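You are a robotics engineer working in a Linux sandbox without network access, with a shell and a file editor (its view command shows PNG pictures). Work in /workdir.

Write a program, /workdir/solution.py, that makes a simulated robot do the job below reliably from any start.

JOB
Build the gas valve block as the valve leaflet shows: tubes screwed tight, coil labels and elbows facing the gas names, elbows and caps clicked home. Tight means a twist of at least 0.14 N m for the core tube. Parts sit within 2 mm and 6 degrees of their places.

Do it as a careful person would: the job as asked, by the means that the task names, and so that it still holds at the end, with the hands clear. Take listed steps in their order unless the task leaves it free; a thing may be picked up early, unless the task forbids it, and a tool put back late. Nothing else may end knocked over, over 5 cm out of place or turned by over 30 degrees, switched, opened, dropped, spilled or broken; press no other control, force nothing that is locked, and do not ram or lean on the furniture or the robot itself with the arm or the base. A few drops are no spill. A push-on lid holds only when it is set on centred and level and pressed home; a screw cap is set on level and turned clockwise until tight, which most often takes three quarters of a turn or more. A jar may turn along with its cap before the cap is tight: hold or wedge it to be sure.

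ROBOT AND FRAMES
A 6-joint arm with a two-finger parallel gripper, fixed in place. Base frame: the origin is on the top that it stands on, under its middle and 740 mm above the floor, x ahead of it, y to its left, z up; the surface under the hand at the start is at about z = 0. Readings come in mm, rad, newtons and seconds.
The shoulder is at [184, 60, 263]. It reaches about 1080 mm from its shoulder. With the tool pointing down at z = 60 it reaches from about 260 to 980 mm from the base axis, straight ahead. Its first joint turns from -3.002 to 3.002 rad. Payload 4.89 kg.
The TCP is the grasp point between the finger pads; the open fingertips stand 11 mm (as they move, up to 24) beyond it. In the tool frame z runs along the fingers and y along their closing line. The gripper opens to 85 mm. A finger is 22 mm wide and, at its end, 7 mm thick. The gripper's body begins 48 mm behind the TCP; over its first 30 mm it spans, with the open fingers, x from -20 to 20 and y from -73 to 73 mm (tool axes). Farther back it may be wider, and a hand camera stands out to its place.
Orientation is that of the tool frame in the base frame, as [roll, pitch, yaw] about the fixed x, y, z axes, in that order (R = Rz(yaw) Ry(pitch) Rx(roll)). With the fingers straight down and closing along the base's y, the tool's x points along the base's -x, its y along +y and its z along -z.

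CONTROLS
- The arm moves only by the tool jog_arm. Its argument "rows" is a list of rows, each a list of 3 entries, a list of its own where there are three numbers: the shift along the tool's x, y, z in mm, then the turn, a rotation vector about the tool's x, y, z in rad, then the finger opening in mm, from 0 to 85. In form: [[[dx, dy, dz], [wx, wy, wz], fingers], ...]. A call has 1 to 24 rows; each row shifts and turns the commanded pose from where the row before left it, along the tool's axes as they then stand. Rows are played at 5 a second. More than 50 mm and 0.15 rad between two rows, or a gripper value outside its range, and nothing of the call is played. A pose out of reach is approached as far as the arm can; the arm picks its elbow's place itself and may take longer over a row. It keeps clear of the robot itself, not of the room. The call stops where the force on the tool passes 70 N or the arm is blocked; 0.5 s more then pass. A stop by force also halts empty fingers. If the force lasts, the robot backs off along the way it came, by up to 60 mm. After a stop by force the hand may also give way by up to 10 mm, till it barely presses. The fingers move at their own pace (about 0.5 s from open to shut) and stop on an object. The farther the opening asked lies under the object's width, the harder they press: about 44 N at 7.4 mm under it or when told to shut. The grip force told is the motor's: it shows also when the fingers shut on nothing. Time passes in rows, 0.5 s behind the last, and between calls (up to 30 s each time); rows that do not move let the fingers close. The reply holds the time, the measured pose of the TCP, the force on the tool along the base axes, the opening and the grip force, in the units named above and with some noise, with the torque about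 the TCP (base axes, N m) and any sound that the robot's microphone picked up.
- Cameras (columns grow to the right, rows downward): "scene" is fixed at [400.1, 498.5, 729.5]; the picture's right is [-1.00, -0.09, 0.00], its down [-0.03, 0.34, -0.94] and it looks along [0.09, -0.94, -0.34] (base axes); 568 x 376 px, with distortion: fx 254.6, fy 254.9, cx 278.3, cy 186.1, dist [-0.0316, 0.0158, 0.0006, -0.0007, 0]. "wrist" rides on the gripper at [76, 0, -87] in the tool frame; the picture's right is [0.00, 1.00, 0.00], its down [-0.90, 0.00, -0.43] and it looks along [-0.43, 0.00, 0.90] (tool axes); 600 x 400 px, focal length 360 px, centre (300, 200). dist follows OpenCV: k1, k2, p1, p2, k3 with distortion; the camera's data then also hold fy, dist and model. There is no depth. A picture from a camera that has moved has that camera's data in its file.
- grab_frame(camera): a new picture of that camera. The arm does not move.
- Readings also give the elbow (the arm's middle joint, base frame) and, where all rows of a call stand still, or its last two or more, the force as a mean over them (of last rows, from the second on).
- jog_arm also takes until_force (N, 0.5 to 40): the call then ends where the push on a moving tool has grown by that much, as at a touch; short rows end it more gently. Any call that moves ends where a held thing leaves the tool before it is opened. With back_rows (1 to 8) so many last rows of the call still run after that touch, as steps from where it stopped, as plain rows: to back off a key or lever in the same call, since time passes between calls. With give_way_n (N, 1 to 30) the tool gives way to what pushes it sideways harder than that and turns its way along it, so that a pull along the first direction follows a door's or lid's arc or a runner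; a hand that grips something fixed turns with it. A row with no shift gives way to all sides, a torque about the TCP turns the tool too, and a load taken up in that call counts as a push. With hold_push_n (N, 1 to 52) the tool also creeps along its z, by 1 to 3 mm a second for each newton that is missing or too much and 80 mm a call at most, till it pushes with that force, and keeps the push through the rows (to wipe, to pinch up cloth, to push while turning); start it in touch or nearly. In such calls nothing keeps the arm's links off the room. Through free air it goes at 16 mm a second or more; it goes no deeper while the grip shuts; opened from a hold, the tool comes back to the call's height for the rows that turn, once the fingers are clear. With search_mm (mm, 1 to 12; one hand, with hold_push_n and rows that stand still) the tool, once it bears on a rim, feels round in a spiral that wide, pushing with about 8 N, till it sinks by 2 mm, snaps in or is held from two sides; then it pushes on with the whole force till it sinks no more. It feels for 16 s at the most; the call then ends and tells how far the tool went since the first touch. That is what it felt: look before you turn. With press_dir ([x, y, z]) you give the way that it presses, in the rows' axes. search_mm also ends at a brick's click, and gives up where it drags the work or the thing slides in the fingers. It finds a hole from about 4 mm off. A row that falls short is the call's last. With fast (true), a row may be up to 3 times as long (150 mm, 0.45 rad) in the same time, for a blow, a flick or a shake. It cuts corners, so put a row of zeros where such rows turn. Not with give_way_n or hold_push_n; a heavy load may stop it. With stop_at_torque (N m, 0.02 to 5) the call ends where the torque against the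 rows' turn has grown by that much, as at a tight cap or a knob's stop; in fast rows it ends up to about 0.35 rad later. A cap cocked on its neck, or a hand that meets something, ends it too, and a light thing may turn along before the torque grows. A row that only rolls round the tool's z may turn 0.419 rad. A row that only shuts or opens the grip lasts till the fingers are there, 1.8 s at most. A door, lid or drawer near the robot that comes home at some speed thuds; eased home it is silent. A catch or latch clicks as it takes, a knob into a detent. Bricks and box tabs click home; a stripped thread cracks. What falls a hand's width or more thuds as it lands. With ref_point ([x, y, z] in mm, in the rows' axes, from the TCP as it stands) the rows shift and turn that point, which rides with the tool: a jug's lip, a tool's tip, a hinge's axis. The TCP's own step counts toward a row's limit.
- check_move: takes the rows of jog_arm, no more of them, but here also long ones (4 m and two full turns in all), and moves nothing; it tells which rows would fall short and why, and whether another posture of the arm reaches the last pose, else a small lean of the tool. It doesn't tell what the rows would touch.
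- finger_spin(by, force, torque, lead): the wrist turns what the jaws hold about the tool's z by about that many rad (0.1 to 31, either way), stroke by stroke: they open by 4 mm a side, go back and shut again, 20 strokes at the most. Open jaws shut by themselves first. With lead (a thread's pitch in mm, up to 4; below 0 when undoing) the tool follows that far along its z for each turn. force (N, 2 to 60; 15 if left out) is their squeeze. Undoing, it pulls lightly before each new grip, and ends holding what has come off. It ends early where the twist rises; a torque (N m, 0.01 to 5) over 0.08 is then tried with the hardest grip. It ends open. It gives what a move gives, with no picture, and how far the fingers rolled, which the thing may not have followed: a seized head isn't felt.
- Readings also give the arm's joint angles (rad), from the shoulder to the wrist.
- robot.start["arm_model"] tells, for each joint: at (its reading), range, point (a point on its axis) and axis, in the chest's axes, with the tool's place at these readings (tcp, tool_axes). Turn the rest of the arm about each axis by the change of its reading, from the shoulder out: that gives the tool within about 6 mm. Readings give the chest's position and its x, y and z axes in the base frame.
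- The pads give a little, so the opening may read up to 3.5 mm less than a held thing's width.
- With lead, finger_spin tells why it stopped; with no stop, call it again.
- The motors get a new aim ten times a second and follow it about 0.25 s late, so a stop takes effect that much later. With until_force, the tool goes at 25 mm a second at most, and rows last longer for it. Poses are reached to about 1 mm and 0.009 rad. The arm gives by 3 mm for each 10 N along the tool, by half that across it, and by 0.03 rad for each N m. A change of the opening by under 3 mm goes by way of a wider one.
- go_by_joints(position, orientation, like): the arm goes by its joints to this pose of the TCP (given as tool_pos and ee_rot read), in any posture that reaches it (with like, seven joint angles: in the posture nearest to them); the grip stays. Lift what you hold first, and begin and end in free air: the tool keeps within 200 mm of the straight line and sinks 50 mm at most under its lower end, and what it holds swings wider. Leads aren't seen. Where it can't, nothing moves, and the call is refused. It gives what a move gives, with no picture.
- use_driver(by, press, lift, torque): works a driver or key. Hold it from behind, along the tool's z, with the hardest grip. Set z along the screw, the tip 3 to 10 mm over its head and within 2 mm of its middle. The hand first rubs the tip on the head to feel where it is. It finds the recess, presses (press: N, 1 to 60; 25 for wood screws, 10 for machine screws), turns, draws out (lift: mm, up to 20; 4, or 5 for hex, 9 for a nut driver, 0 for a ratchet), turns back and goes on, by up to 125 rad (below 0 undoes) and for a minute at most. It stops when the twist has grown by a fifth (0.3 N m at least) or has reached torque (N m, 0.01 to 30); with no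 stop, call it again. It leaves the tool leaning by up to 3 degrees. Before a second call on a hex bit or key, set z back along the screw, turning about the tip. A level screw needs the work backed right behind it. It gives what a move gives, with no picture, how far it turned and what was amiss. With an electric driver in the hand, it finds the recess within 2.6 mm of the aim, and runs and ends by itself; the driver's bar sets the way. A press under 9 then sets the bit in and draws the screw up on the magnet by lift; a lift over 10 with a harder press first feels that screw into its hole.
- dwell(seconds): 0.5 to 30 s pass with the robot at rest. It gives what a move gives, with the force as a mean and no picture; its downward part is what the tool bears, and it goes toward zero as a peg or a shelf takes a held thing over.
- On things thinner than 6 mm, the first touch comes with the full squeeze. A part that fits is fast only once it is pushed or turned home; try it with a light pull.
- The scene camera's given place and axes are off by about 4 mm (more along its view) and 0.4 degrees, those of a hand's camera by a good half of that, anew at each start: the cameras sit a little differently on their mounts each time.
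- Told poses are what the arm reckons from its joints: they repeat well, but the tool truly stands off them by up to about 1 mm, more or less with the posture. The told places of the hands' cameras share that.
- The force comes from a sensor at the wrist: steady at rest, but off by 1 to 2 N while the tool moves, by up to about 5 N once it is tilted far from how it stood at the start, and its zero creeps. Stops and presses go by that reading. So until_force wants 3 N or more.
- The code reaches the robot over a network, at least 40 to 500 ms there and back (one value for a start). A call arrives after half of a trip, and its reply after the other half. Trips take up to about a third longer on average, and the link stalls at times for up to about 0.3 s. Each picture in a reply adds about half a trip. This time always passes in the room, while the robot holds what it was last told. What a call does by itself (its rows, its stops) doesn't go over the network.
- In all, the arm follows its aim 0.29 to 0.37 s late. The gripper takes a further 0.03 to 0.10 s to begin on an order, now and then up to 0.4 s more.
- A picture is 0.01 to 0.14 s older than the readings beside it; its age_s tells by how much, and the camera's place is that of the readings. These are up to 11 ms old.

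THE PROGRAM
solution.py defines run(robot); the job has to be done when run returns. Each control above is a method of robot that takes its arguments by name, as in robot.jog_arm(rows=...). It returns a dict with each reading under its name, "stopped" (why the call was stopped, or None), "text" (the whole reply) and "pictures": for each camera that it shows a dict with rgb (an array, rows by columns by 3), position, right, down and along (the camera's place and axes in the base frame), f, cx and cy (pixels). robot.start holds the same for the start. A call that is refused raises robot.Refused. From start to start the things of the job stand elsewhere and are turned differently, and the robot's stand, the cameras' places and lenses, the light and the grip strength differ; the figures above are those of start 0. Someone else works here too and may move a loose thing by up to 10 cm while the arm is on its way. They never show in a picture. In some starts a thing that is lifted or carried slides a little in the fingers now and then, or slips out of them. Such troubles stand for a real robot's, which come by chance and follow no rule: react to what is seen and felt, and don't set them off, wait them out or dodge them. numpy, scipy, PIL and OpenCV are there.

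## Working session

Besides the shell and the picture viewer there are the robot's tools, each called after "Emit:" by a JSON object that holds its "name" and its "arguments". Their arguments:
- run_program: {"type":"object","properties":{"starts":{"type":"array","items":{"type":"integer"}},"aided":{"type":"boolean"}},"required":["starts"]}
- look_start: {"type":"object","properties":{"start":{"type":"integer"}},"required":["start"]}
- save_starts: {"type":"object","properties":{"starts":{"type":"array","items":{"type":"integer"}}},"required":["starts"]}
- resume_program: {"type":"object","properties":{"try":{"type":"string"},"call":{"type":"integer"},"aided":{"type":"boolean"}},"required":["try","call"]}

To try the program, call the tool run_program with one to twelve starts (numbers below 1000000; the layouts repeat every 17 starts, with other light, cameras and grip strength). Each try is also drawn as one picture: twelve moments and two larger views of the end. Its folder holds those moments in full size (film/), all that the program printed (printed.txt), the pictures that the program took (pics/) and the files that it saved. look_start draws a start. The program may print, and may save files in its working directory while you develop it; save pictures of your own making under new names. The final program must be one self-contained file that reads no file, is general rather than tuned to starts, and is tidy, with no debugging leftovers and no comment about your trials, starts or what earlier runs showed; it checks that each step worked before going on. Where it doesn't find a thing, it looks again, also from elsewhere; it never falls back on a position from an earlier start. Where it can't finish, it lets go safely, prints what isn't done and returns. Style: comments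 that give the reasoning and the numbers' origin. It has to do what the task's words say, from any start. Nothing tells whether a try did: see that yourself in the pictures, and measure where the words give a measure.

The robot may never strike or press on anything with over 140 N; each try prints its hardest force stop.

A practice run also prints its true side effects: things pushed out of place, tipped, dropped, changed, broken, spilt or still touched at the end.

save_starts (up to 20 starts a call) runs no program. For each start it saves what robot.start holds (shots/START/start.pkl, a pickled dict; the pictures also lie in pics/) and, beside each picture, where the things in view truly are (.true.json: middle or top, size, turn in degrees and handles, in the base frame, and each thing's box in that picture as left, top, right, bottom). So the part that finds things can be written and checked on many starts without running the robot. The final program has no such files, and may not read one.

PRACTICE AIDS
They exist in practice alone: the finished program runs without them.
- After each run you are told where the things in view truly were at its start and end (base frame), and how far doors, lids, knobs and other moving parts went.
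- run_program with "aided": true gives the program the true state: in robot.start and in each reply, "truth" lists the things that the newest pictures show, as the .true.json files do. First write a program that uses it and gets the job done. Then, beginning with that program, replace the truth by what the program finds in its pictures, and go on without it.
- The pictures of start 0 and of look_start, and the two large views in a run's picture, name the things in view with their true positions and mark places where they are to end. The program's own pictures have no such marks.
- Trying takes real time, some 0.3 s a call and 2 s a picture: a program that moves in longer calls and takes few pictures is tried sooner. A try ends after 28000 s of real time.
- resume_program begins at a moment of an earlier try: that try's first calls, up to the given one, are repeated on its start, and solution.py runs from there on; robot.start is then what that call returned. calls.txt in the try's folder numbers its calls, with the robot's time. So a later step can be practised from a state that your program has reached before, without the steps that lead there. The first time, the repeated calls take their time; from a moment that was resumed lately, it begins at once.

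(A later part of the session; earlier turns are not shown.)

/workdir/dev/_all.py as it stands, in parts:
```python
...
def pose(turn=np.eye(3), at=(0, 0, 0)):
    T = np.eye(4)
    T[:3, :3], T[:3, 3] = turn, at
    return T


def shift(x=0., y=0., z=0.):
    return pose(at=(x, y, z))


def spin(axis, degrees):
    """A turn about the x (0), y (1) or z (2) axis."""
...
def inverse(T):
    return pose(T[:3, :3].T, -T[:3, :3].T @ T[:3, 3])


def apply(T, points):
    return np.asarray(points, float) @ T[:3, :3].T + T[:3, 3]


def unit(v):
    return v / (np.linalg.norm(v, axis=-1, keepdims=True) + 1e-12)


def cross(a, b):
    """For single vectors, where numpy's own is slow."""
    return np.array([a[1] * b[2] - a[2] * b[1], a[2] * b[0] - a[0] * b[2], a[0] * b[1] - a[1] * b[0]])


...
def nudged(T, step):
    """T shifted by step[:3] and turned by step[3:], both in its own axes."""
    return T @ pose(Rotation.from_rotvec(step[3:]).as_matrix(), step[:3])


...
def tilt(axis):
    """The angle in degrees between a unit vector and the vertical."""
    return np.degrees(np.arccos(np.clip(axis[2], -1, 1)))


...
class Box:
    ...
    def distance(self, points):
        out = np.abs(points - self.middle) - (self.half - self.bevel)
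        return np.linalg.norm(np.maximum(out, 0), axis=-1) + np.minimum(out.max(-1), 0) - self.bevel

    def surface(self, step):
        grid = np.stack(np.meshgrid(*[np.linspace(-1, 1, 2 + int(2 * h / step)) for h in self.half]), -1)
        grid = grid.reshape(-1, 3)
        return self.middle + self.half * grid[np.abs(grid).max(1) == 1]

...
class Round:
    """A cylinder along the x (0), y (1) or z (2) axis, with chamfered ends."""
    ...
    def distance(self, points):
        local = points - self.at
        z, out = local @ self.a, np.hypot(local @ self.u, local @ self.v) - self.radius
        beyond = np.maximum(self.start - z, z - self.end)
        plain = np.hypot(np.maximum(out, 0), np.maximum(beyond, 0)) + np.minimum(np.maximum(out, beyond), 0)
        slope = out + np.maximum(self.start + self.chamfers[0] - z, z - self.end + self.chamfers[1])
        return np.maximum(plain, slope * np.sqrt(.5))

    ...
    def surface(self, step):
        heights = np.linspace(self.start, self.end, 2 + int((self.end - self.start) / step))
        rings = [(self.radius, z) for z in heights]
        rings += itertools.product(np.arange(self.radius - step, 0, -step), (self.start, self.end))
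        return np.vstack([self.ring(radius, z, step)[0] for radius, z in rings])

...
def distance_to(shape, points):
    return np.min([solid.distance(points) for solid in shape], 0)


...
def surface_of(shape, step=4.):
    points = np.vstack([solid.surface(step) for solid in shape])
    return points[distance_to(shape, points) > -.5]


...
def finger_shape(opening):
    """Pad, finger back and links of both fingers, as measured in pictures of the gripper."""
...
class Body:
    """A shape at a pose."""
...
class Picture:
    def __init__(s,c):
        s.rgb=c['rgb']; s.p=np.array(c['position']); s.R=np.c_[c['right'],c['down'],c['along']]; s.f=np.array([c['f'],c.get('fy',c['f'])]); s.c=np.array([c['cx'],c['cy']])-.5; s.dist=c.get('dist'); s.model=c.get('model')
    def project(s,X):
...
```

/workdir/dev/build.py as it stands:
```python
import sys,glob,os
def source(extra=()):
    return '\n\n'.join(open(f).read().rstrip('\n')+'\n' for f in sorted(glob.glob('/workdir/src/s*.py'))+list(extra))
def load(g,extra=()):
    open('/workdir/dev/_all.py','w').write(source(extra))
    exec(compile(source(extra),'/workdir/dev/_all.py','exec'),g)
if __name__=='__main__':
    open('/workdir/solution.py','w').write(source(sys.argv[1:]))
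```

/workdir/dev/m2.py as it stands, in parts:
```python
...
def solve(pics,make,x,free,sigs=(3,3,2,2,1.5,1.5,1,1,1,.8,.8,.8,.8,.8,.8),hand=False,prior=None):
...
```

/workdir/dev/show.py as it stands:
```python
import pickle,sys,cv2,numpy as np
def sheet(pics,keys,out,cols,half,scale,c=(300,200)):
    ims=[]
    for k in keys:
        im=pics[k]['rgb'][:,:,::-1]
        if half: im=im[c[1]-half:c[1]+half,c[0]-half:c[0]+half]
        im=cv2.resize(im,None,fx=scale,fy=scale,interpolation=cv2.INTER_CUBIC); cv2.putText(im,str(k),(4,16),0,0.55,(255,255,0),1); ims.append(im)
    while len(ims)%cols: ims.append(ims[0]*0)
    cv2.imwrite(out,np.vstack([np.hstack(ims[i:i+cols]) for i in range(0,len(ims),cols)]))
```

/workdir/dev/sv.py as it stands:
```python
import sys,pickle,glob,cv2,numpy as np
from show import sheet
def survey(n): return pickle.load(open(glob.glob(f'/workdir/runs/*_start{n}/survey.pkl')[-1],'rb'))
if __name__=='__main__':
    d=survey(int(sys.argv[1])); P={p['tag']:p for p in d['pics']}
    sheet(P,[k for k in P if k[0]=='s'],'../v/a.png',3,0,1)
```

View /workdir/v/a.png

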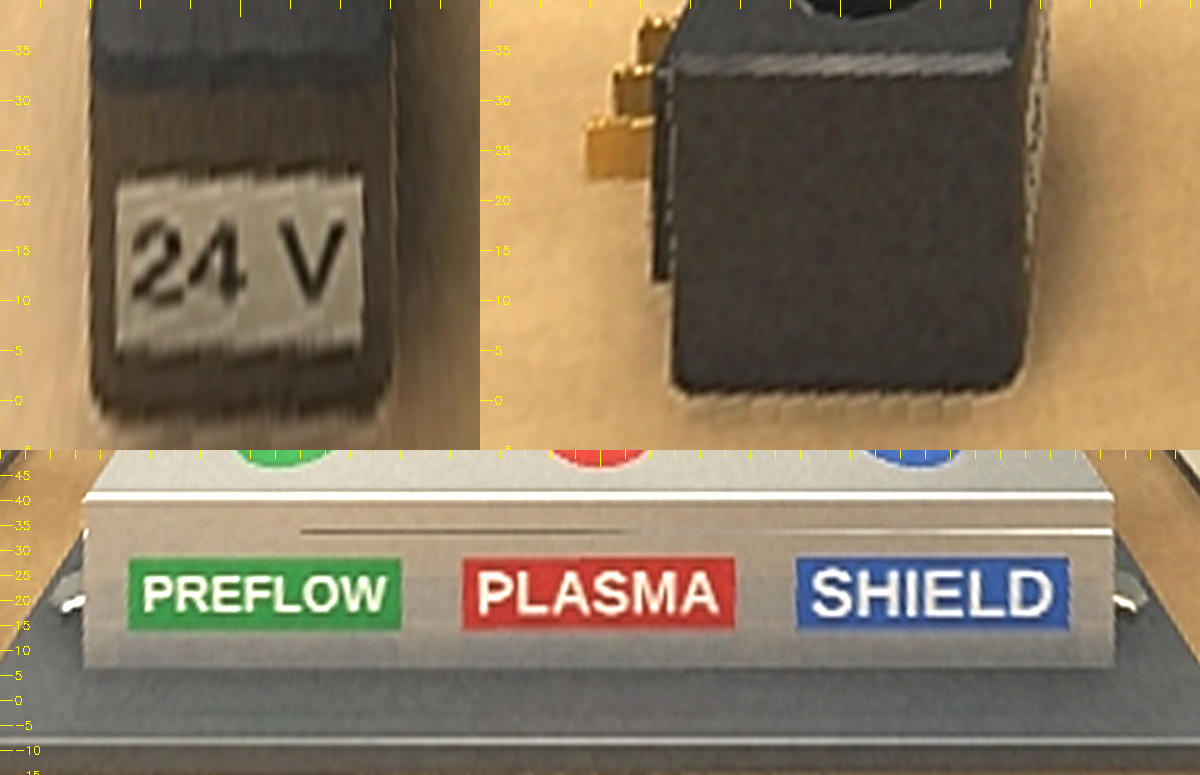

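```bash
cd /workdir/src && cat > s3_things.py <<'EOF'
# ---------------------------------------------------------------------------------------------
# The things of the job. Sizes are those of the parts, measured in hand-camera pictures.
# The block's frame: origin on the bench under the middle of its top, x from the green to the blue
# station, y away from the gas names. Each part's frame stands as it does when it is fitted.
# ---------------------------------------------------------------------------------------------

STATIONS = {'green': -66., 'red': 0., 'blue': 66.}
BLOCK_TOP, PORT_Y, BORE_Y = 43., -22., 20.
BLOCK = (Box((-102, -42, 0), (102, 42, BLOCK_TOP)), Box((-120, -56, 0), (120, 60, 8)),
         *(Round(5.5, 8, 13, at=(x, y, 0)) for x in (-111, 111) for y in (-26, 30)))
BLOCK_MARKS = (Box((-102, -42, BLOCK_TOP - .01), (102, 42, BLOCK_TOP)),
               *(Round(radius, BLOCK_TOP, BLOCK_TOP, at=(x, y, 0))
                 for x in STATIONS.values() for radius, y in ((12.9, PORT_Y), (10.15, BORE_Y))))
PLUNGER_RACK = (Box((-80, -90, 0), (80, 90, 19)),)
COIL_RACK = (Box((-90, -75, 0), (90, 75, 5)), *(Round(7, 5, 16, at=(x, -44, 0)) for x in (-60, 0, 60)))


class Kind:
    """A sort of part: its shape, the colour that gives it away, and the ways it can lie on a level top."""

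    def __init__(self, name, shape, colour, rests, is_round=False):
        self.name, self.shape, self.colour, self.is_round = name, shape, colour, is_round
        self.skin = surface_of(shape, 1.2)
        self.colours = np.array([solid.colour for solid in shape])[
            np.argmin([solid.distance(self.skin) - .001 * k for k, solid in enumerate(shape)], 0)]
        self.middle = self.skin[self.colours == colour].mean(0)
        self.rests = [self.laid(turn) for turn in rests]

    def laid(self, turn):
        """The pose with these axes that stands on z = 0 with its middle over the origin."""
        x, y, _ = turn[:3, :3] @ self.middle
        return pose(turn[:3, :3], (-x, -y, -(self.skin @ turn[2, :3]).min()))


def elbow_kind(colour):
    """The origin is where the hose's axis (along -y) meets the stem's (along -z)."""
    shape = (Round(3.9, -23, -9, 'steel'), Round(7, -22, -7, colour, axis=1), Round(7.5, -24.5, -22, 'dark', axis=1),
             Box((-8, -8, -10), (8, 8, 8), colour, 1.5))
    rests = [spin(1, 90), spin(1, -90), spin(0, 37), spin(0, -90), spin(0, 90), spin(0, 180)]
    return Kind(colour + ' elbow', shape, colour, rests)


PLUNGER = Kind('plunger', (Round(5.95, 1.7, 40, 'steel', (0, 1.3)), Round(5.7, 0, 1.7, 'dark')), 'steel',
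               [pose(), spin(0, 90), spin(0, 180)], True)
TUBE = Kind('core tube', (Round(9.7, 0, 6.8, 'yellow'), Round(14.05, 6.8, 18.6, 'yellow'),
                          Round(8.5, 18.6, 51.7, 'steel', (0, 1.3)), Round(4.5, 51.7, 60, 'steel', (0, 1)),
                          Round(6.3, 0, 0, 'hole')), 'yellow', [pose(), spin(0, 99.5)], True)
CAP = Kind('cap', (Round(11.1, 0, 12.5, 'yellow', (0, 1.3)), Round(5, 0, 0, 'hole')), 'yellow',
           [pose(), spin(0, 90), spin(0, 180)], True)
COIL = Kind('coil', (Box((-16, -18, 0), (16, 18, 34), 'dark', 1.5), Box((-10.4, 17, 7.5), (10.4, 21, 28.4), 'dark'),
                     *(Box((x - .6, 21, 16), (x + .6, 29, 21), 'yellow') for x in (-6.9, 0, 6.9)),
                     Box((-12, -18.05, 5), (12, -18, 22), 'light'), Round(9.5, 0, 0, 'hole'), Round(9.5, 34, 34, 'hole')),
            'dark', [pose(), spin(1, 180), spin(1, 90), spin(1, -90), spin(0, 90), spin(0, -56), spin(0, -130)])
ELBOWS = {colour: elbow_kind(colour) for colour in STATIONS}
STOCK = {PLUNGER: 3, TUBE: 3, CAP: 3, COIL: 3, **{kind: 1 for kind in ELBOWS.values()}}


class Part(Body):
    def __init__(self, kind, at, score=0.):
        super().__init__(kind.shape, at)
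        self.kind, self.score = kind, score

    @property
    def middle(self):
        return apply(self.pose, self.hull.middle)

    def overlaps(self, other):
        return other.distance(apply(self.pose, surface_of(self.shape))).min() < -2.5


# The robot's own foot in the base frame: a raised plate, the camera mast and the first joint's housing.
STAND = Body((Box((-120, -215, 65), (152, 130, 97)), Round(36, 0, 1200, at=(-82, -166, 0)),
              Round(80, 0, 330, at=(60, 0, 0))), pose())
EOF
cat > s4_vision.py <<'EOF'
# ---------------------------------------------------------------------------------------------
# Pictures, and fitting shapes to them
# ---------------------------------------------------------------------------------------------

def ramp(x, low, high):
    return np.clip((x - low) / (high - low), 0, 1)


def blur(image, sigma):
    return cv2.GaussianBlur(image, (0, 0), sigma)


def sample(image, pixels):
    """The image's values at an array of pixels (two leading axes); zero outside."""
    return cv2.remap(image, pixels.astype(np.float32), None, cv2.INTER_LINEAR)


class Picture:
    def __init__(self, frame):
        self.told = self.pose = pose(np.c_[frame['right'], frame['down'], frame['along']], frame['position'])
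        self.focal = np.array([frame['f'], frame.get('fy', frame['f'])])
        self.centre = np.array([frame['cx'], frame['cy']]) - .5
        self.distortion = frame.get('dist')
        # Brightness, red over green and blue over green, as logarithms: shadows change only the first.
        logs = np.log(blur(frame['rgb'].astype(np.float32), .7) + 10)
        self.tones = np.dstack([logs.mean(2), logs[..., 0] - logs[..., 1], logs[..., 2] - logs[..., 1]])
        self.size = np.array(logs.shape[1::-1])

    @property
    def eye(self):
        return self.pose[:3, 3]

    def project(self, points):
        local = (points - self.eye) @ self.pose[:3, :3]
        flat = local[..., :2] / np.maximum(local[..., 2:], 1e-2)
        if self.distortion is not None:
            r2 = np.minimum((flat * flat).sum(-1, keepdims=True), 4)
            flat = flat * (1 + self.distortion[0] * r2 + self.distortion[1] * r2 * r2)
        return np.clip(flat * self.focal + self.centre, -9e3, 9e3)

    def silhouette(self, solids, at, grow):
        """A mask of where these solids show, grown by some mm."""
        mask = np.zeros(self.size[::-1], np.uint8)
        for solid in solids:
            points = apply(at, Box(solid.low - grow, solid.high + grow).surface(20))
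            points = points[(points - self.eye) @ self.pose[:3, 2] > 8]
            if len(points) > 2:
                cv2.fillConvexPoly(mask, cv2.convexHull(np.rint(self.project(points)).astype(np.int32)), 1)
        return mask > 0

    def woody(self):
        """Pixels in the range of colours that the bench has under any of the lights."""
        return (abs(self.tones[..., 1] - .2) < .16) & (abs(self.tones[..., 2] + .36) < .17)


class Look(Picture):
    """A hand-camera picture with its colour and edge maps. Colours are taken relative to the bench's wood."""
    MAPS = ('red', 'green', 'blue', 'yellow', 'dark', 'steel', 'light', 'hole')

    def __init__(self, frame, tool, opening, wood=None, correction=np.zeros(6)):
        super().__init__(frame)
        self.tool, self.pose = tool, nudged(self.told, correction)
        self.clear = ~self.silhouette(finger_shape(round(opening)), tool, 0.)
        self.clear[[0, -1]] = self.clear[:, [0, -1]] = False
        woody = self.woody() & self.clear
        own = np.median(self.tones[woody if woody.mean() > .03 else self.clear], 0)
        self.wood = own if wood is None else np.r_[own[0], wood[1:]]
        level, a, b = np.moveaxis(self.tones - self.wood.astype(np.float32), 2, 0)
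        # Relative to wood, (a, b) is about (-.16, .27) for anything grey, (0, -.6) for the caps, (0, -.35) for
        # brass, and (.6, .15), (-.8, -.2), (-.5, .75) for the red, green and blue elbows.
        red, green, blue = ramp(a - .3 * np.abs(b), .12, .3), ramp(np.minimum(-a - .6 * b, -a), .15, .4), ramp(b, .38, .55)
        plain = (1 - red) * (1 - green) * (1 - blue)
        grey = ramp(b, .06, .18) * plain
        dark = ramp(-level, .25, .55) * ramp(b, -.05, .1) * plain
        self.maps = {'red': red, 'green': green, 'blue': blue, 'yellow': ramp(-b, .08, .25) * plain, 'dark': dark,
                     'steel': grey * ramp(level, -.9, -.5), 'light': ramp(level, -.8, -.4) * plain,
                     'hole': ramp(-level, .2, .7), 'wood': 1 - ramp(np.hypot(a, b), .09, .17)}
        # Edges as doubled angles, so that the channels add up whatever their sign.
        channels = self.tones * np.float32([1, 2, 1.2])
        dx, dy = (cv2.Sobel(channels, cv2.CV_32F, i, 1 - i, scale=1 / 8) for i in (1, 0))
        self.edges = np.dstack([(dx * dx - dy * dy).sum(2), 2 * (dx * dy).sum(2)])
        self.directions = self.edges / ((dx * dx + dy * dy).sum(2, keepdims=True) + FAINT_EDGE ** 2)

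    def normals(self, points, ways):
        """The pixels of points on edges, and the edges' normals there."""
        pixels = self.project(points)
        along = unit(self.project(points + .1 * ways) - pixels)
        return pixels, np.c_[-along[:, 1], along[:, 0]]

    def index(self, pixels):
        pixels = np.clip(np.rint(pixels), 0, self.size - 1).astype(int)
        return pixels[..., 1] * self.size[0] + pixels[..., 0]

    def match(self, points, ways, reach):
        """For points on edges: how far (px) the picture's edge lies across each, with what weight, and
        how that distance changes as the point moves."""
        pixels, normals = self.normals(points, ways)
        steps = np.linspace(-2.5, 2.5, 21) * reach
        edges = sample(self.edges, pixels[:, None] + normals[:, None] * steps[:, None])
        strength = np.maximum((edges * doubled(normals)[:, None]).sum(2), 0)
        peak = strength.max(1) + 1e-12
        votes = (strength / peak[:, None]) ** 1.5 * np.exp(-.5 * (steps / reach) ** 2)
        offsets = votes @ steps / (votes.sum(1) + 1e-9)
        weights = peak / (peak + FAINT_EDGE ** 2) * self.clear.ravel()[self.index(pixels)] / (1 + (offsets / reach) ** 2)
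        local = (points - self.eye) @ self.pose[:3, :3]
        slopes = np.c_[normals, -(normals * local[:, :2]).sum(1) / local[:, 2]] * self.focal[0] / local[:, 2:]
        return offsets, weights, slopes @ self.pose[:3, :3].T


FAINT_EDGE = .015  # change of the logarithms per pixel; grain and wood figure stay under a third of it
EDGE_STEP, PATCH = 1.5, 2.5  # mm between a model's edge points and between its colour points


def doubled(normals):
    return np.c_[normals[:, 0] ** 2 - normals[:, 1] ** 2, 2 * normals[:, 0] * normals[:, 1]]


def unhidden(shape, points, eye):
    depths = np.array([.6, 1.2, 2.2, 3.5, 5, 7, 10, 13, 17, 21, 26, 32, 39, 47])
    return distance_to(shape, points[:, None] + unit(eye - points)[:, None] * depths[:, None]).min(1) > -.12


def outline(shape, at, eye):
    """The edge points of a shape that are seen from eye, and their directions, in the shape's frame."""
    eye = apply(inverse(at), eye)
    points, ways = map(np.vstack, zip(*[solid.edges(eye, EDGE_STEP) for solid in shape]))
    seen = unhidden(shape, points, eye)
    return points[seen], ways[seen]


@lru_cache(4096)
def appearance(kind, eye):
    """A part's edges and evenly spread colour points as seen from eye, all in its own frame."""
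    ray = unit(np.array(eye) - kind.middle)
    side = unit(cross(ray, np.eye(3)[np.argmin(np.abs(ray))]))
    flat = kind.skin @ np.c_[side, cross(ray, side)] / PATCH
    cells = np.rint(flat)
    order = np.argsort(np.linalg.norm(flat - cells, axis=1) * 6 - kind.skin @ ray)
    front = order[np.unique(cells[order] @ [1, 999], return_index=True)[1]]
    front = front[np.linalg.norm(flat - cells, axis=1)[front] < .42]
    return (*outline(kind.shape, pose(), np.array(eye)), kind.skin[front], kind.colours[front])


# How much of its colour a point must show to speak for the part, and what the point then counts. Steel
# mirrors the wood, so little is asked of it; holes may show anything that lies behind them.
COLOUR_RULES = {'steel': (.25, .5), 'hole': (.4, .7), 'light': (.5, 1.)}


def rate(kind, at, looks, shifts=np.zeros((1, 3)), coarse=False):
    """How well a part at this pose, moved by each shift, explains the looks.

    Returns the scores (matched edge and colour points less unmatched ones, per look), and the shares
    of matched edges and of the part's telling colour."""
    sums = np.zeros((6, len(shifts)))
    for look in looks:
        eye = apply(inverse(at), look.eye) - kind.middle
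        eye = unit(np.rint(unit(eye) * 6)) * 260 if coarse else np.rint(eye / 4) * 4
        points, ways, patches, colours = appearance(kind, tuple(eye + kind.middle))
        middle = apply(at, kind.middle)
        moves = (look.project(middle + shifts) - look.project(middle))[:, None]
        pixels, normals = look.normals(apply(at, points), ways @ at[:3, :3].T)
        index, clear = look.index(pixels + moves), look.clear.ravel()
        agree = (look.directions.reshape(-1, 2)[index] * doubled(normals)).sum(2) * clear[index]
        sums[0] += agree.sum(1) - .25 * clear[index].sum(1)
        sums[1:3] += agree.sum(1), clear[index].sum(1)
        index = look.index(look.project(apply(at, patches)) + moves)
        for colour in set(colours):
            own = index[:, colours == colour]
            shown, count = (look.maps[colour].ravel()[own] * clear[own]).sum(1), clear[own].sum(1)
            least, worth = COLOUR_RULES.get(colour, (.5, 1.))
            sums[0] += worth * (shown - least * count)
            if colour == kind.colour:
                sums[3:5] += shown, count
    return sums[0] / len(looks), sums[1] / (sums[2] + 1), sums[3] / (sums[4] + 1)


LEVEL = np.eye(6)[[0, 1, 5]]  # the motions of a thing that lies on a level top: x, y and yaw
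FREE = np.eye(6)


def fit(shape, at, looks, motions=LEVEL, reaches=(3, 2, 2, 1.4, 1.4, 1, 1, 1)):
    """Moves a shape by the given motions (rows of shift and turn, base axes) till its edges lie on the looks'."""
    centre = np.mean([(solid.low + solid.high) / 2 for solid in shape[:1]], 0)
    for k, reach in enumerate(reaches):
        if k % 4 == 0:
            outlines = [outline(shape, at, look.eye) for look in looks]
        pivot = apply(at, centre)
        # The damping stands for a doubt of 1 mm and 0.1 rad per step against about a pixel per point.
        normal, push = motions @ np.diag([1, 1, 1, 100, 100, 100.]) @ motions.T, np.zeros(len(motions))
        for look, (points, ways) in zip(looks, outlines):
            points = apply(at, points)
            offsets, weights, slopes = look.match(points, ways @ at[:3, :3].T, reach)
            rows = np.c_[slopes, np.cross(points - pivot, slopes)] @ motions.T
            normal += rows.T @ (rows * weights[:, None])
            push += rows.T @ (weights * offsets)
        step = 1.3 * np.linalg.solve(normal, push) @ motions
        at = pose(Rotation.from_rotvec(step[3:]).as_matrix(), pivot + step[:3]) @ shift(*-pivot) @ at
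    return at


def spot_block(picture, cell=4.):
    """The block's rough pose from a green, a red and a blue disc in a row at its height, and how clear that is."""
    x, y = np.meshgrid(np.arange(-700, 1100, cell), np.arange(-1000, 1000, cell))
    logs = np.dstack([picture.tones[..., 0] * 0, picture.tones[..., 1], picture.tones[..., 2]])
    purity = np.dstack([logs[..., k] - np.delete(logs, k, 2).max(2) for k in range(3)])
    plan = blur(sample(purity, picture.project(np.dstack([x, y, np.full(x.shape, BLOCK_TOP)]))), 4 / cell)

    def seen(k, at, dx, dy):
        move = -apply(at, (dx, dy, 0)) / cell
        return cv2.warpAffine(plan[..., k], np.float32([[1, 0, move[0]], [0, 1, move[1]]]), x.shape[::-1])

    best = (-np.inf, None)
    for yaw in range(0, 360, 4):
        turn = spin(2, yaw)
        score = np.min([seen(k, turn, along, 0) - np.max([seen(k, turn, along + dx, dy).clip(0) for dx, dy in
                                                          ((33, 0), (-33, 0), (0, 30))], 0)
                        for k, along in enumerate(STATIONS.values())], 0)
        i = np.unravel_index(score.argmax(), score.shape)
        if score[i] > best[0]:
            best = (score[i], shift(x[i], y[i]) @ turn @ shift(y=-PORT_Y))
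    return best


def calibrate(block, looks):
    """Fits the block's top and the camera's true seat on the hand to looks from several sides.

    Returns the block's pose, the correction to the camera's told pose, and the share of matched edges."""
    correction = np.zeros(6)
    for reach in (4, 4, 3, 3, 2, 2, 1.5, 1.5) + (1,) * 10:
        # The told seat is good to about 2.5 mm and 0.004 rad; the weights allow for errors shared by all points.
        prior = np.r_[0, 0, 0, 0, [3.] * 3, [1e6] * 3]
        normal, push, matched = np.diag(prior + 1), -prior * np.r_[np.zeros(4), correction], []
        for look in looks:
            points, ways = outline(BLOCK_MARKS, block, look.eye)
            points = apply(block, points)
            offsets, weights, slopes = look.match(points, ways @ block[:3, :3].T, reach)
            axes = look.pose[:3, :3]
            rows = np.c_[slopes, np.cross(points - block[:3, 3], slopes)[:, 2],
                         -slopes @ axes, -np.cross(points - look.eye, slopes) @ axes]
            normal += rows.T @ (rows * weights[:, None])
            push += rows.T @ (weights * offsets)
            matched += list(weights[look.clear.ravel()[look.index(look.project(points))]])
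        step = 1.2 * np.linalg.solve(normal, push)
        block = shift(*step[:3]) @ block @ spin(2, np.degrees(step[3]))
        correction = correction + step[4:]
        for look in looks:
            look.pose = nudged(look.told, correction)
    return block, correction, np.mean(matched)
EOF
cd ../dev && cat > t1.py <<'EOF'
import build,time
from sv import *
build.load(globals())
np.set_printoptions(precision=2,suppress=True,linewidth=200)
ALL=list(range(102,117))+[100,118]
def prepared(n,verbose=False):
    d=survey(n); t=time.time()
    s,B=spot_block(Picture(d['start']['pictures']['scene']))
    L=[Look(p,p['tool'],85) for p in d['pics'][:5]]
    s2,B2=spot_block(L[0]); 
    B3,corr,m=calibrate(B2,L)
    wood=np.median([k.wood for k in L],0)
    L+=[Look(p,p['tool'],85,wood,corr) for p in d['pics'][5:]]
    T={}
    for p in d['pics']:
        for x in p['truth']: T[(x['name'],round(x['centre'][0]/4),round(x['centre'][1]/4))]=x
    if verbose:
        tr=[x for x in T.values() if 'manifold' in x['name']][0]
        print(n,round(s,2),round(s2,2),(inverse(B3)@B)[:2,3],(inverse(B3)@B2)[:2,3],'err',apply(inverse(B3),tr['centre']),round(np.degrees(np.arctan2(B3[1,0],B3[0,0]))-tr['yaw'],1)%360,corr[:3],corr[3:]*1000,round(m,2),(inverse(L[0].tool)@L[0].pose)[:3,3],round(time.time()-t,1))
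    return B3,L,list(T.values())
if __name__=='__main__':
    for n in ALL: prepared(n,True)
EOF
python t1.py
```

```text
102 0.28 0.32 [-0.78 -3.22] [-4.8  -7.21] err [-0.76  0.78 25.49] 0.2 [-1.61  0.82  0.46] [ 2.68 -2.49 -0.8 ] 0.93 [ 73.98  -2.05 -87.22] 2.8
103 0.18 0.33 [2.09 6.71] [ 1.18 -1.4 ] err [ 0.87  2.72 18.8 ] 359.9 [-2.42  1.92  0.59] [ 1.64 -1.56  0.17] 0.93 [ 74.27  -1.17 -87.71] 2.7
104 0.32 0.31 [-1.07  3.63] [-5.08 -4.36] err [ 0.93  1.63 21.85] 0.1 [0.08 0.66 0.12] [ 3.88 -3.09 -1.42] 0.94 [ 74.74   0.84 -87.7 ] 2.7
105 0.16 0.29 [-1.27 -5.28] [-1.36  6.72] err [ 0.68  0.73 19.55] 359.6 [ 0.62  0.26 -0.06] [ 0.47 -2.82 -1.62] 0.95 [ 74.67   0.85 -87.72] 2.7
106 0.15 0.3 [-30.98  -4.87] [-3.97  7.15] err [-0.25  3.29 22.6 ] 359.7 [ 0.02 -2.51 -1.45] [ 6.13 -3.27 -1.67] 0.93 [ 79.84  -0.01 -87.89] 2.7
107 0.25 0.21 [4.14 3.07] [-1.75  0.07] err [ 0.93  2.28 24.71] 359.8 [-1.1  -1.68 -0.66] [ 0.55 -0.09  0.52] 0.92 [ 78.02  -0.55 -87.14] 2.7
108 0.3 0.29 [-9.19 -1.32] [-2.12  2.57] err [-0.42  2.69 22.67] 0.0 [-1.56  0.31 -3.43] [1.7  1.43 0.94] 0.93 [ 78.06  -2.19 -90.43] 2.7
109 0.27 0.33 [5.61 0.41] [ 1.64 -7.6 ] err [-0.39  2.39 24.71] 359.8 [2.78 1.12 0.22] [2.3  2.34 0.2 ] 0.92 [ 75.17   2.24 -87.73] 2.6
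110 0.26 0.33 [ 3.66 10.25] [-0.35  6.26] err [-0.37  2.26 23.63] 0.2 [-0.92  0.73  0.14] [ 2.59 -1.56 -0.32] 0.94 [ 76.13  -1.01 -87.27] 2.7
111 0.2 0.31 [3.71 1.99] [ 3.68 -6.01] err [-0.29  2.01 21.04] 0.2 [ 2.99 -1.49 -0.81] [-0.82  1.22 -0.5 ] 0.95 [ 77.4    2.29 -87.36] 2.7
112 0.22 0.3 [-5.1  -1.01] [-8.17 -1.11] err [ 0.14  2.99 22.37] 0.1 [-2.72  0.84  0.38] [ 2.42 -0.41  0.59] 0.95 [ 75.49  -2.47 -87.46] 2.6
113 0.28 0.31 [2.39 6.88] [ 0.84 -5.12] err [-0.39  0.89 27.9 ] 0.1 [-1.92 -1.52 -0.41] [2.46 1.27 1.36] 0.93 [ 76.61  -1.38 -86.93] 2.7
114 0.24 0.32 [4.64 0.89] [-2.43 -3.2 ] err [-0.12  2.91 26.33] 0.1 [0.55 2.03 1.08] [-0.25  0.03 -0.11] 0.93 [ 74.82   0.48 -87.06] 2.7
115 0.19 0.31 [4.28 3.35] [0.28 7.35] err [ 0.28  3.35 23.4 ] 0.0 [-0.69  0.32 -0.14] [ 1.   -2.81 -1.1 ] 0.93 [ 76.51  -0.44 -87.78] 2.6
116 0.24 0.26 [-2.45 -0.41] [-0.91  3.48] err [ 0.78  1.6  23.3 ] 0.1 [-0.6  -0.87 -0.77] [3.59 2.68 1.41] 0.94 [ 75.97  -0.25 -87.65] 2.6
100 0.25 0.32 [-3.38  2.44] [-8.91 -5.56] err [-0.15  2.46 17.49] 359.9 [-1.31  3.26  1.45] [-3.28 -0.01  0.44] 0.92 [ 72.81  -1.72 -87.61] 2.6
118 0.26 0.31 [ 0.04 -2.81] [7.24 2.7 ] err [ 0.32  3.51 17.62] 0.1 [-0.13  0.49  0.19] [1.76 0.81 0.36] 0.94 [ 76.14   0.06 -87.58] 2.7
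```

```bash
cd /workdir/dev && cat > t2.py <<'EOF'
from t1 import *
def cal2(block, looks, freef):
    correction = np.zeros(7); f0=looks[0].focal.copy()
    for reach in (4, 4, 3, 3, 2, 2, 1.5, 1.5) + (1,) * 16:
        prior = np.r_[0, 0, 0, 0, [3.] * 3, [1e6] * 3, 1e3 if freef else 1e14]
        normal, push, matched = np.diag(prior + 1), -prior * np.r_[np.zeros(4), correction], []
        for look in looks:
            points, ways = outline(BLOCK_MARKS, block, look.eye)
            points = apply(block, points)
            offsets, weights, slopes = look.match(points, ways @ block[:3, :3].T, reach)
            px,nr=look.normals(points, ways @ block[:3, :3].T)
            axes = look.pose[:3, :3]
            rows = np.c_[slopes, np.cross(points - block[:3, 3], slopes)[:, 2],
                         -slopes @ axes, -np.cross(points - look.eye, slopes) @ axes,((px-look.centre)*nr).sum(1)]
            normal += rows.T @ (rows * weights[:, None])
            push += rows.T @ (weights * offsets)
            matched.append(np.sqrt((weights*offsets**2).sum()/weights.sum()))
        step = 1.2 * np.linalg.solve(normal, push)
        block = shift(*step[:3]) @ block @ spin(2, np.degrees(step[3]))
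        correction = correction + step[4:]
        for look in looks:
            look.pose = nudged(look.told, correction[:6]); look.focal=f0*(1+correction[6])
    return block, correction, np.array(matched)
for n in (113,100,103,118,106,104):
    d=survey(n); print(n,[(p['f'],p['cx'],p['cy'],p.get('dist')) for p in d['pics'][:1]],[round(tilt(-p['tool'][:3,2])) for p in d['pics'][:5]])
    for ff in (0,1):
        L=[Look(p,p['tool'],85) for p in d['pics'][:5]]
        s2,B2=spot_block(L[0]); B,c,m=cal2(B2,L,ff); print('  ',B[:3,3],c[:3],c[3:]*1000,m,(inverse(L[0].tool)@L[0].pose)[:3,3])
EOF
python t2.py
```

```text
113 [(360.4, 300.0, 200.0, None)] [0, 0, 0, 1, 0]
   [239.11 649.61  -5.9 ] [-1.92 -1.52 -0.41] [2.46 1.27 1.36 0.  ] [0.23 0.25 0.26 0.28 0.27] [ 76.61  -1.38 -86.93]
   [239.12 649.61  -7.27] [-1.93 -2.2  -0.74] [1.85 1.31 1.37 6.83] [0.23 0.25 0.25 0.27 0.26] [ 77.37  -1.39 -86.94]
100 [(360.4, 300.0, 200.0, None)] [0, 1, 1, 0, 1]
   [287.54 599.85   4.51] [-1.31  3.26  1.45] [-3.28 -0.01  0.44  0.  ] [0.25 0.24 0.28 0.27 0.29] [ 72.81  -1.72 -87.61]
   [287.58 599.84   2.  ] [-1.29  1.95  0.8 ] [-4.67 -0.1   0.39 13.31] [0.26 0.24 0.27 0.27 0.28] [ 74.27  -1.7  -87.63]
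103 [(360.4, 300.0, 200.0, None)] [1, 1, 0, 0, 0]
   [287.28 550.88   3.2 ] [-2.42  1.92  0.59] [ 1.64 -1.56  0.17  0.  ] [0.22 0.27 0.28 0.24 0.27] [ 74.27  -1.17 -87.71]
   [287.34 550.87  -0.73] [-2.44 -0.05 -0.23] [-0.27 -1.52  0.14 19.72] [0.23 0.26 0.25 0.24 0.27] [ 76.4   -1.19 -87.6 ]
118 [(360.4, 300.0, 200.0, None)] [1, 0, 0, 1, 1]
   [ 221.7  -556.74    4.38] [-0.13  0.49  0.19] [1.76 0.81 0.36 0.  ] [0.22 0.22 0.21 0.23 0.23] [ 76.14   0.06 -87.58]
   [ 221.69 -556.75    2.92] [-0.14 -0.27 -0.16] [0.92 0.83 0.36 7.49] [0.23 0.22 0.2  0.23 0.22] [ 76.98   0.05 -87.56]
106 [(360.4, 300.0, 200.0, None)] [0, 1, 0, 0, 0]
   [286.71 549.76  -0.6 ] [ 0.02 -2.51 -1.45] [ 6.13 -3.27 -1.67  0.  ] [0.23 0.26 0.29 0.24 0.3 ] [ 79.84  -0.01 -87.89]
   [286.72 549.76  -1.69] [ 0.03 -3.08 -1.7 ] [ 5.55 -3.3  -1.7   5.37] [0.23 0.26 0.29 0.23 0.3 ] [ 80.46   0.   -87.87]
104 [(360.4, 300.0, 200.0, None)] [1, 0, 0, 0, 0]
   [ 550.93 -238.37    0.15] [0.08 0.66 0.12] [ 3.88 -3.09 -1.42  0.  ] [0.23 0.23 0.21 0.23 0.25] [ 74.74   0.84 -87.7 ]
   [ 550.92 -238.41   -2.66] [ 0.09 -0.74 -0.46] [ 2.55 -3.12 -1.44 13.85] [0.22 0.23 0.2  0.23 0.25] [ 76.26   0.86 -87.62]
```

```bash
cd /workdir/dev && python - <<'EOF'
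from t1 import *
for n in ALL:
    d=survey(n); S={}
    for p in d['pics']:
        for x in p['truth']: S.setdefault(x['name'].split()[0 if 'rack' in x['name'] else -1]+('R' if 'rack' in x['name'] else ''),set()).add((tuple(x['size']),tuple(x['foot_top_z'])))
    print(n,{k:sorted(v)[0] for k,v in S.items() if k in('manifold','plungerR','coilR','leaflet')}, np.round(d['pics'][0]['tool'][2,3],1), d['pics'][0]['position'][2], d['pics'][0]['age_s'])
print(S.keys())
EOF
```

```text
102 {'manifold': ((240.0, 116.0, 43.0), (0.0, 43.0)), 'plungerR': ((160.0, 180.0, 19.0), (0.0, 19.0)), 'leaflet': ((420.0, 193.0, 265.0), (0.0, 265.0)), 'coilR': ((180.0, 150.0, 16.0), (0.0, 16.0))} 172.8 260.6 0.023
103 {'manifold': ((240.0, 116.0, 43.0), (0.0, 43.0)), 'plungerR': ((160.0, 180.0, 19.0), (0.0, 19.0)), 'leaflet': ((420.0, 193.0, 265.0), (0.0, 265.0)), 'coilR': ((180.0, 150.0, 16.0), (0.0, 16.0))} 172.6 260.7 0.045
104 {'manifold': ((240.0, 116.0, 43.0), (0.0, 43.0)), 'plungerR': ((160.0, 180.0, 19.0), (0.0, 19.0)), 'coilR': ((180.0, 150.0, 16.0), (0.0, 16.0)), 'leaflet': ((420.0, 193.0, 265.0), (0.0, 265.0))} 172.7 260.9 0.112
105 {'manifold': ((240.0, 116.0, 43.0), (0.0, 43.0)), 'plungerR': ((160.0, 180.0, 19.0), (0.0, 19.0)), 'leaflet': ((420.0, 193.0, 265.0), (0.0, 265.0)), 'coilR': ((180.0, 150.0, 16.0), (0.0, 16.0))} 172.3 260.6 0.04
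106 {'manifold': ((240.0, 116.0, 43.0), (0.0, 43.0)), 'plungerR': ((160.0, 180.0, 19.0), (0.0, 19.0)), 'leaflet': ((420.0, 193.0, 265.0), (0.0, 265.0)), 'coilR': ((180.0, 150.0, 16.0), (0.0, 16.0))} 172.7 260.9 0.039
107 {'manifold': ((240.0, 116.0, 43.0), (0.0, 43.0)), 'leaflet': ((420.0, 193.0, 265.0), (0.0, 265.0)), 'coilR': ((180.0, 150.0, 16.0), (0.0, 16.0)), 'plungerR': ((160.0, 180.0, 19.0), (0.0, 19.0))} 172.9 261.0 0.052
108 {'manifold': ((240.0, 116.0, 43.0), (0.0, 43.0)), 'plungerR': ((160.0, 180.0, 19.0), (0.0, 19.0)), 'leaflet': ((420.0, 193.0, 265.0), (0.0, 265.0)), 'coilR': ((180.0, 150.0, 16.0), (0.0, 16.0))} 172.9 260.8 0.051
109 {'manifold': ((240.0, 116.0, 43.0), (0.0, 43.0)), 'plungerR': ((160.0, 180.0, 19.0), (0.0, 19.0)), 'leaflet': ((420.0, 193.0, 265.0), (0.0, 265.0)), 'coilR': ((180.0, 150.0, 16.0), (0.0, 16.0))} 172.6 260.8 0.03
110 {'manifold': ((240.0, 116.0, 43.0), (0.0, 43.0)), 'plungerR': ((160.0, 180.0, 19.0), (0.0, 19.0)), 'leaflet': ((420.0, 193.0, 265.0), (0.0, 265.0)), 'coilR': ((180.0, 150.0, 16.0), (0.0, 16.0))} 173.0 261.0 0.029
111 {'manifold': ((240.0, 116.0, 43.0), (0.0, 43.0)), 'plungerR': ((160.0, 180.0, 19.0), (0.0, 19.0)), 'leaflet': ((420.0, 193.0, 265.0), (0.0, 265.0)), 'coilR': ((180.0, 150.0, 16.0), (0.0, 16.0))} 173.0 260.8 0.016
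112 {'manifold': ((240.0, 116.0, 43.0), (0.0, 43.0)), 'plungerR': ((160.0, 180.0, 19.0), (0.0, 19.0)), 'leaflet': ((420.0, 193.0, 265.0), (0.0, 265.0)), 'coilR': ((180.0, 150.0, 16.0), (0.0, 16.0))} 172.5 260.7 0.072
113 {'manifold': ((240.0, 116.0, 43.0), (0.0, 43.0)), 'plungerR': ((160.0, 180.0, 19.0), (0.0, 19.0)), 'leaflet': ((420.0, 193.0, 265.0), (0.0, 265.0)), 'coilR': ((180.0, 150.0, 16.0), (0.0, 16.0))} 173.1 260.9 0.021
114 {'manifold': ((240.0, 116.0, 43.0), (0.0, 43.0)), 'coilR': ((180.0, 150.0, 16.0), (0.0, 16.0)), 'plungerR': ((160.0, 180.0, 19.0), (0.0, 19.0)), 'leaflet': ((420.0, 193.0, 265.0), (0.0, 265.0))} 172.5 260.5 0.032
115 {'manifold': ((240.0, 116.0, 43.0), (0.0, 43.0)), 'plungerR': ((160.0, 180.0, 19.0), (0.0, 19.0)), 'leaflet': ((420.0, 193.0, 265.0), (0.0, 265.0)), 'coilR': ((180.0, 150.0, 16.0), (0.0, 16.0))} 172.5 260.4 0.038
116 {'manifold': ((240.0, 116.0, 43.0), (0.0, 43.0)), 'plungerR': ((160.0, 180.0, 19.0), (0.0, 19.0)), 'leaflet': ((420.0, 193.0, 265.0), (0.0, 265.0)), 'coilR': ((180.0, 150.0, 16.0), (0.0, 16.0))} 172.6 260.6 0.047
100 {'manifold': ((240.0, 116.0, 43.0), (0.0, 43.0)), 'plungerR': ((160.0, 180.0, 19.0), (0.0, 19.0)), 'leaflet': ((420.0, 193.0, 265.0), (0.0, 265.0)), 'coilR': ((180.0, 150.0, 16.0), (0.0, 16.0))} 173.0 260.9 0.023
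118 {'manifold': ((240.0, 116.0, 43.0), (0.0, 43.0)), 'plungerR': ((160.0, 180.0, 19.0), (0.0, 19.0)), 'leaflet': ((420.0, 193.0, 265.0), (0.0, 265.0)), 'coilR': ((180.0, 150.0, 16.0), (0.0, 16.0))} 172.7 261.0 0.076
dict_keys(['plunger', 'coil', 'tube', 'cap', 'elbow', 'manifold', 'plungerR', 'leaflet', 'coilR', 'post'])
```

```bash
cd /workdir/dev && python - <<'EOF'
exec(open('t2.py').read().split('for n in (113')[0].replace("[3.] * 3","[.3] * 3").replace("(1,) * 16","(1,) * 10"))
for n in (113,100,103,118,106,114,102):
    d=survey(n); print(n)
    for ff in (0,1):
        L=[Look(p,p['tool'],85) for p in d['pics'] if p['tag'][0]=='c' or p['tag'] in('s-90_110','s90_110','s-90_-160','s90_-160')]
        s2,B2=spot_block(L[0]); B,c,m=cal2(B2,L[:5],0); B,c,m=cal2(B,L,ff); print('  ',B[:3,3],c[:3],c[3:]*1000,m,(inverse(L[0].tool)@L[0].pose)[:3,3])
EOF
```

```text
113
   [239.09 649.62  -0.16] [-2.43  0.28 -5.62] [ 0.06  3.29  4.16 -0.  ] [0.22 0.27 0.27 0.29 0.27 0.27 0.32 0.37 0.41] [ 77.21  -1.88 -92.41]
   [239.08 649.62  -0.02] [-2.55  0.4  -5.11] [ 0.39  3.75  4.23 -2.59] [0.22 0.27 0.26 0.3  0.27 0.27 0.32 0.35 0.4 ] [ 76.89  -2.   -92.  ]
100
   [287.56 599.83   0.05] [-1.57  1.29  5.31] [-3.73  1.01  0.39 -0.  ] [0.27 0.25 0.27 0.27 0.29 0.26 0.25 0.44 0.41] [ 72.92  -1.97 -83.28]
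   [287.54 599.84   0.3 ] [-1.61  1.37  6.18] [-3.61  1.21  0.44 -4.34] [0.26 0.25 0.28 0.27 0.29 0.26 0.26 0.4  0.39] [ 72.47  -2.02 -82.52]
103
   [287.27 550.87   0.27] [-2.28  0.16  3.25] [-0.5  -2.13 -0.73  0.  ] [0.23 0.29 0.29 0.24 0.28 0.25 0.25 0.35 0.38] [ 74.72  -1.03 -84.55]
   [287.28 550.87   0.21] [-2.29  0.17  2.94] [-0.42 -2.13 -0.73  1.41] [0.22 0.28 0.29 0.24 0.28 0.25 0.25 0.36 0.4 ] [ 74.85  -1.04 -84.83]
118
   [ 221.7  -556.72   -0.33] [ 0.11 -1.63  4.38] [ 1.22 -0.26  1.53 -0.  ] [0.23 0.23 0.2  0.23 0.23 0.2  0.2  0.3  0.27] [ 76.25   0.31 -82.88]
   [ 221.71 -556.71   -0.21] [ 0.11 -1.54  4.7 ] [ 1.51 -0.26  1.53 -1.68] [0.23 0.23 0.21 0.23 0.23 0.2  0.2  0.29 0.26] [ 76.02   0.31 -82.64]
106
   [286.79 549.76   0.38] [ 0.33 -2.27 -2.33] [ 5.53 -4.64 -4.65 -0.  ] [0.24 0.26 0.29 0.23 0.29 0.22 0.23 0.27 0.47] [ 80.     0.31 -88.79]
   [286.78 549.76   0.41] [ 0.34 -2.24 -2.23] [ 5.62 -4.64 -4.66 -0.49] [0.24 0.26 0.29 0.23 0.29 0.22 0.23 0.27 0.47] [ 79.93   0.31 -88.71]
114
   [237.09 599.85   0.01] [ 0.95  3.71 -2.94] [-0.85 -1.68  2.12 -0.  ] [0.23 0.27 0.24 0.27 0.27 0.25 0.2  0.3  0.33] [ 75.04   0.89 -91.41]
   [237.08 599.85   0.1 ] [ 0.94  3.73 -2.54] [-0.82 -1.64  2.12 -1.77] [0.22 0.27 0.24 0.27 0.27 0.26 0.2  0.28 0.32] [ 74.85   0.87 -91.06]
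102
   [ 499.24 -289.22    0.57] [-1.53  2.53 -3.35] [ 2.65 -2.95  2.37 -0.  ] [0.23 0.27 0.26 0.26 0.28 0.2  0.2  0.25 0.36] [ 74.07  -1.97 -91.4 ]
   [ 499.24 -289.21    0.64] [-1.53  2.51 -2.87] [ 2.55 -2.96  2.36 -2.03] [0.23 0.28 0.26 0.27 0.28 0.21 0.2  0.23 0.34] [ 73.89  -1.97 -90.96]
```

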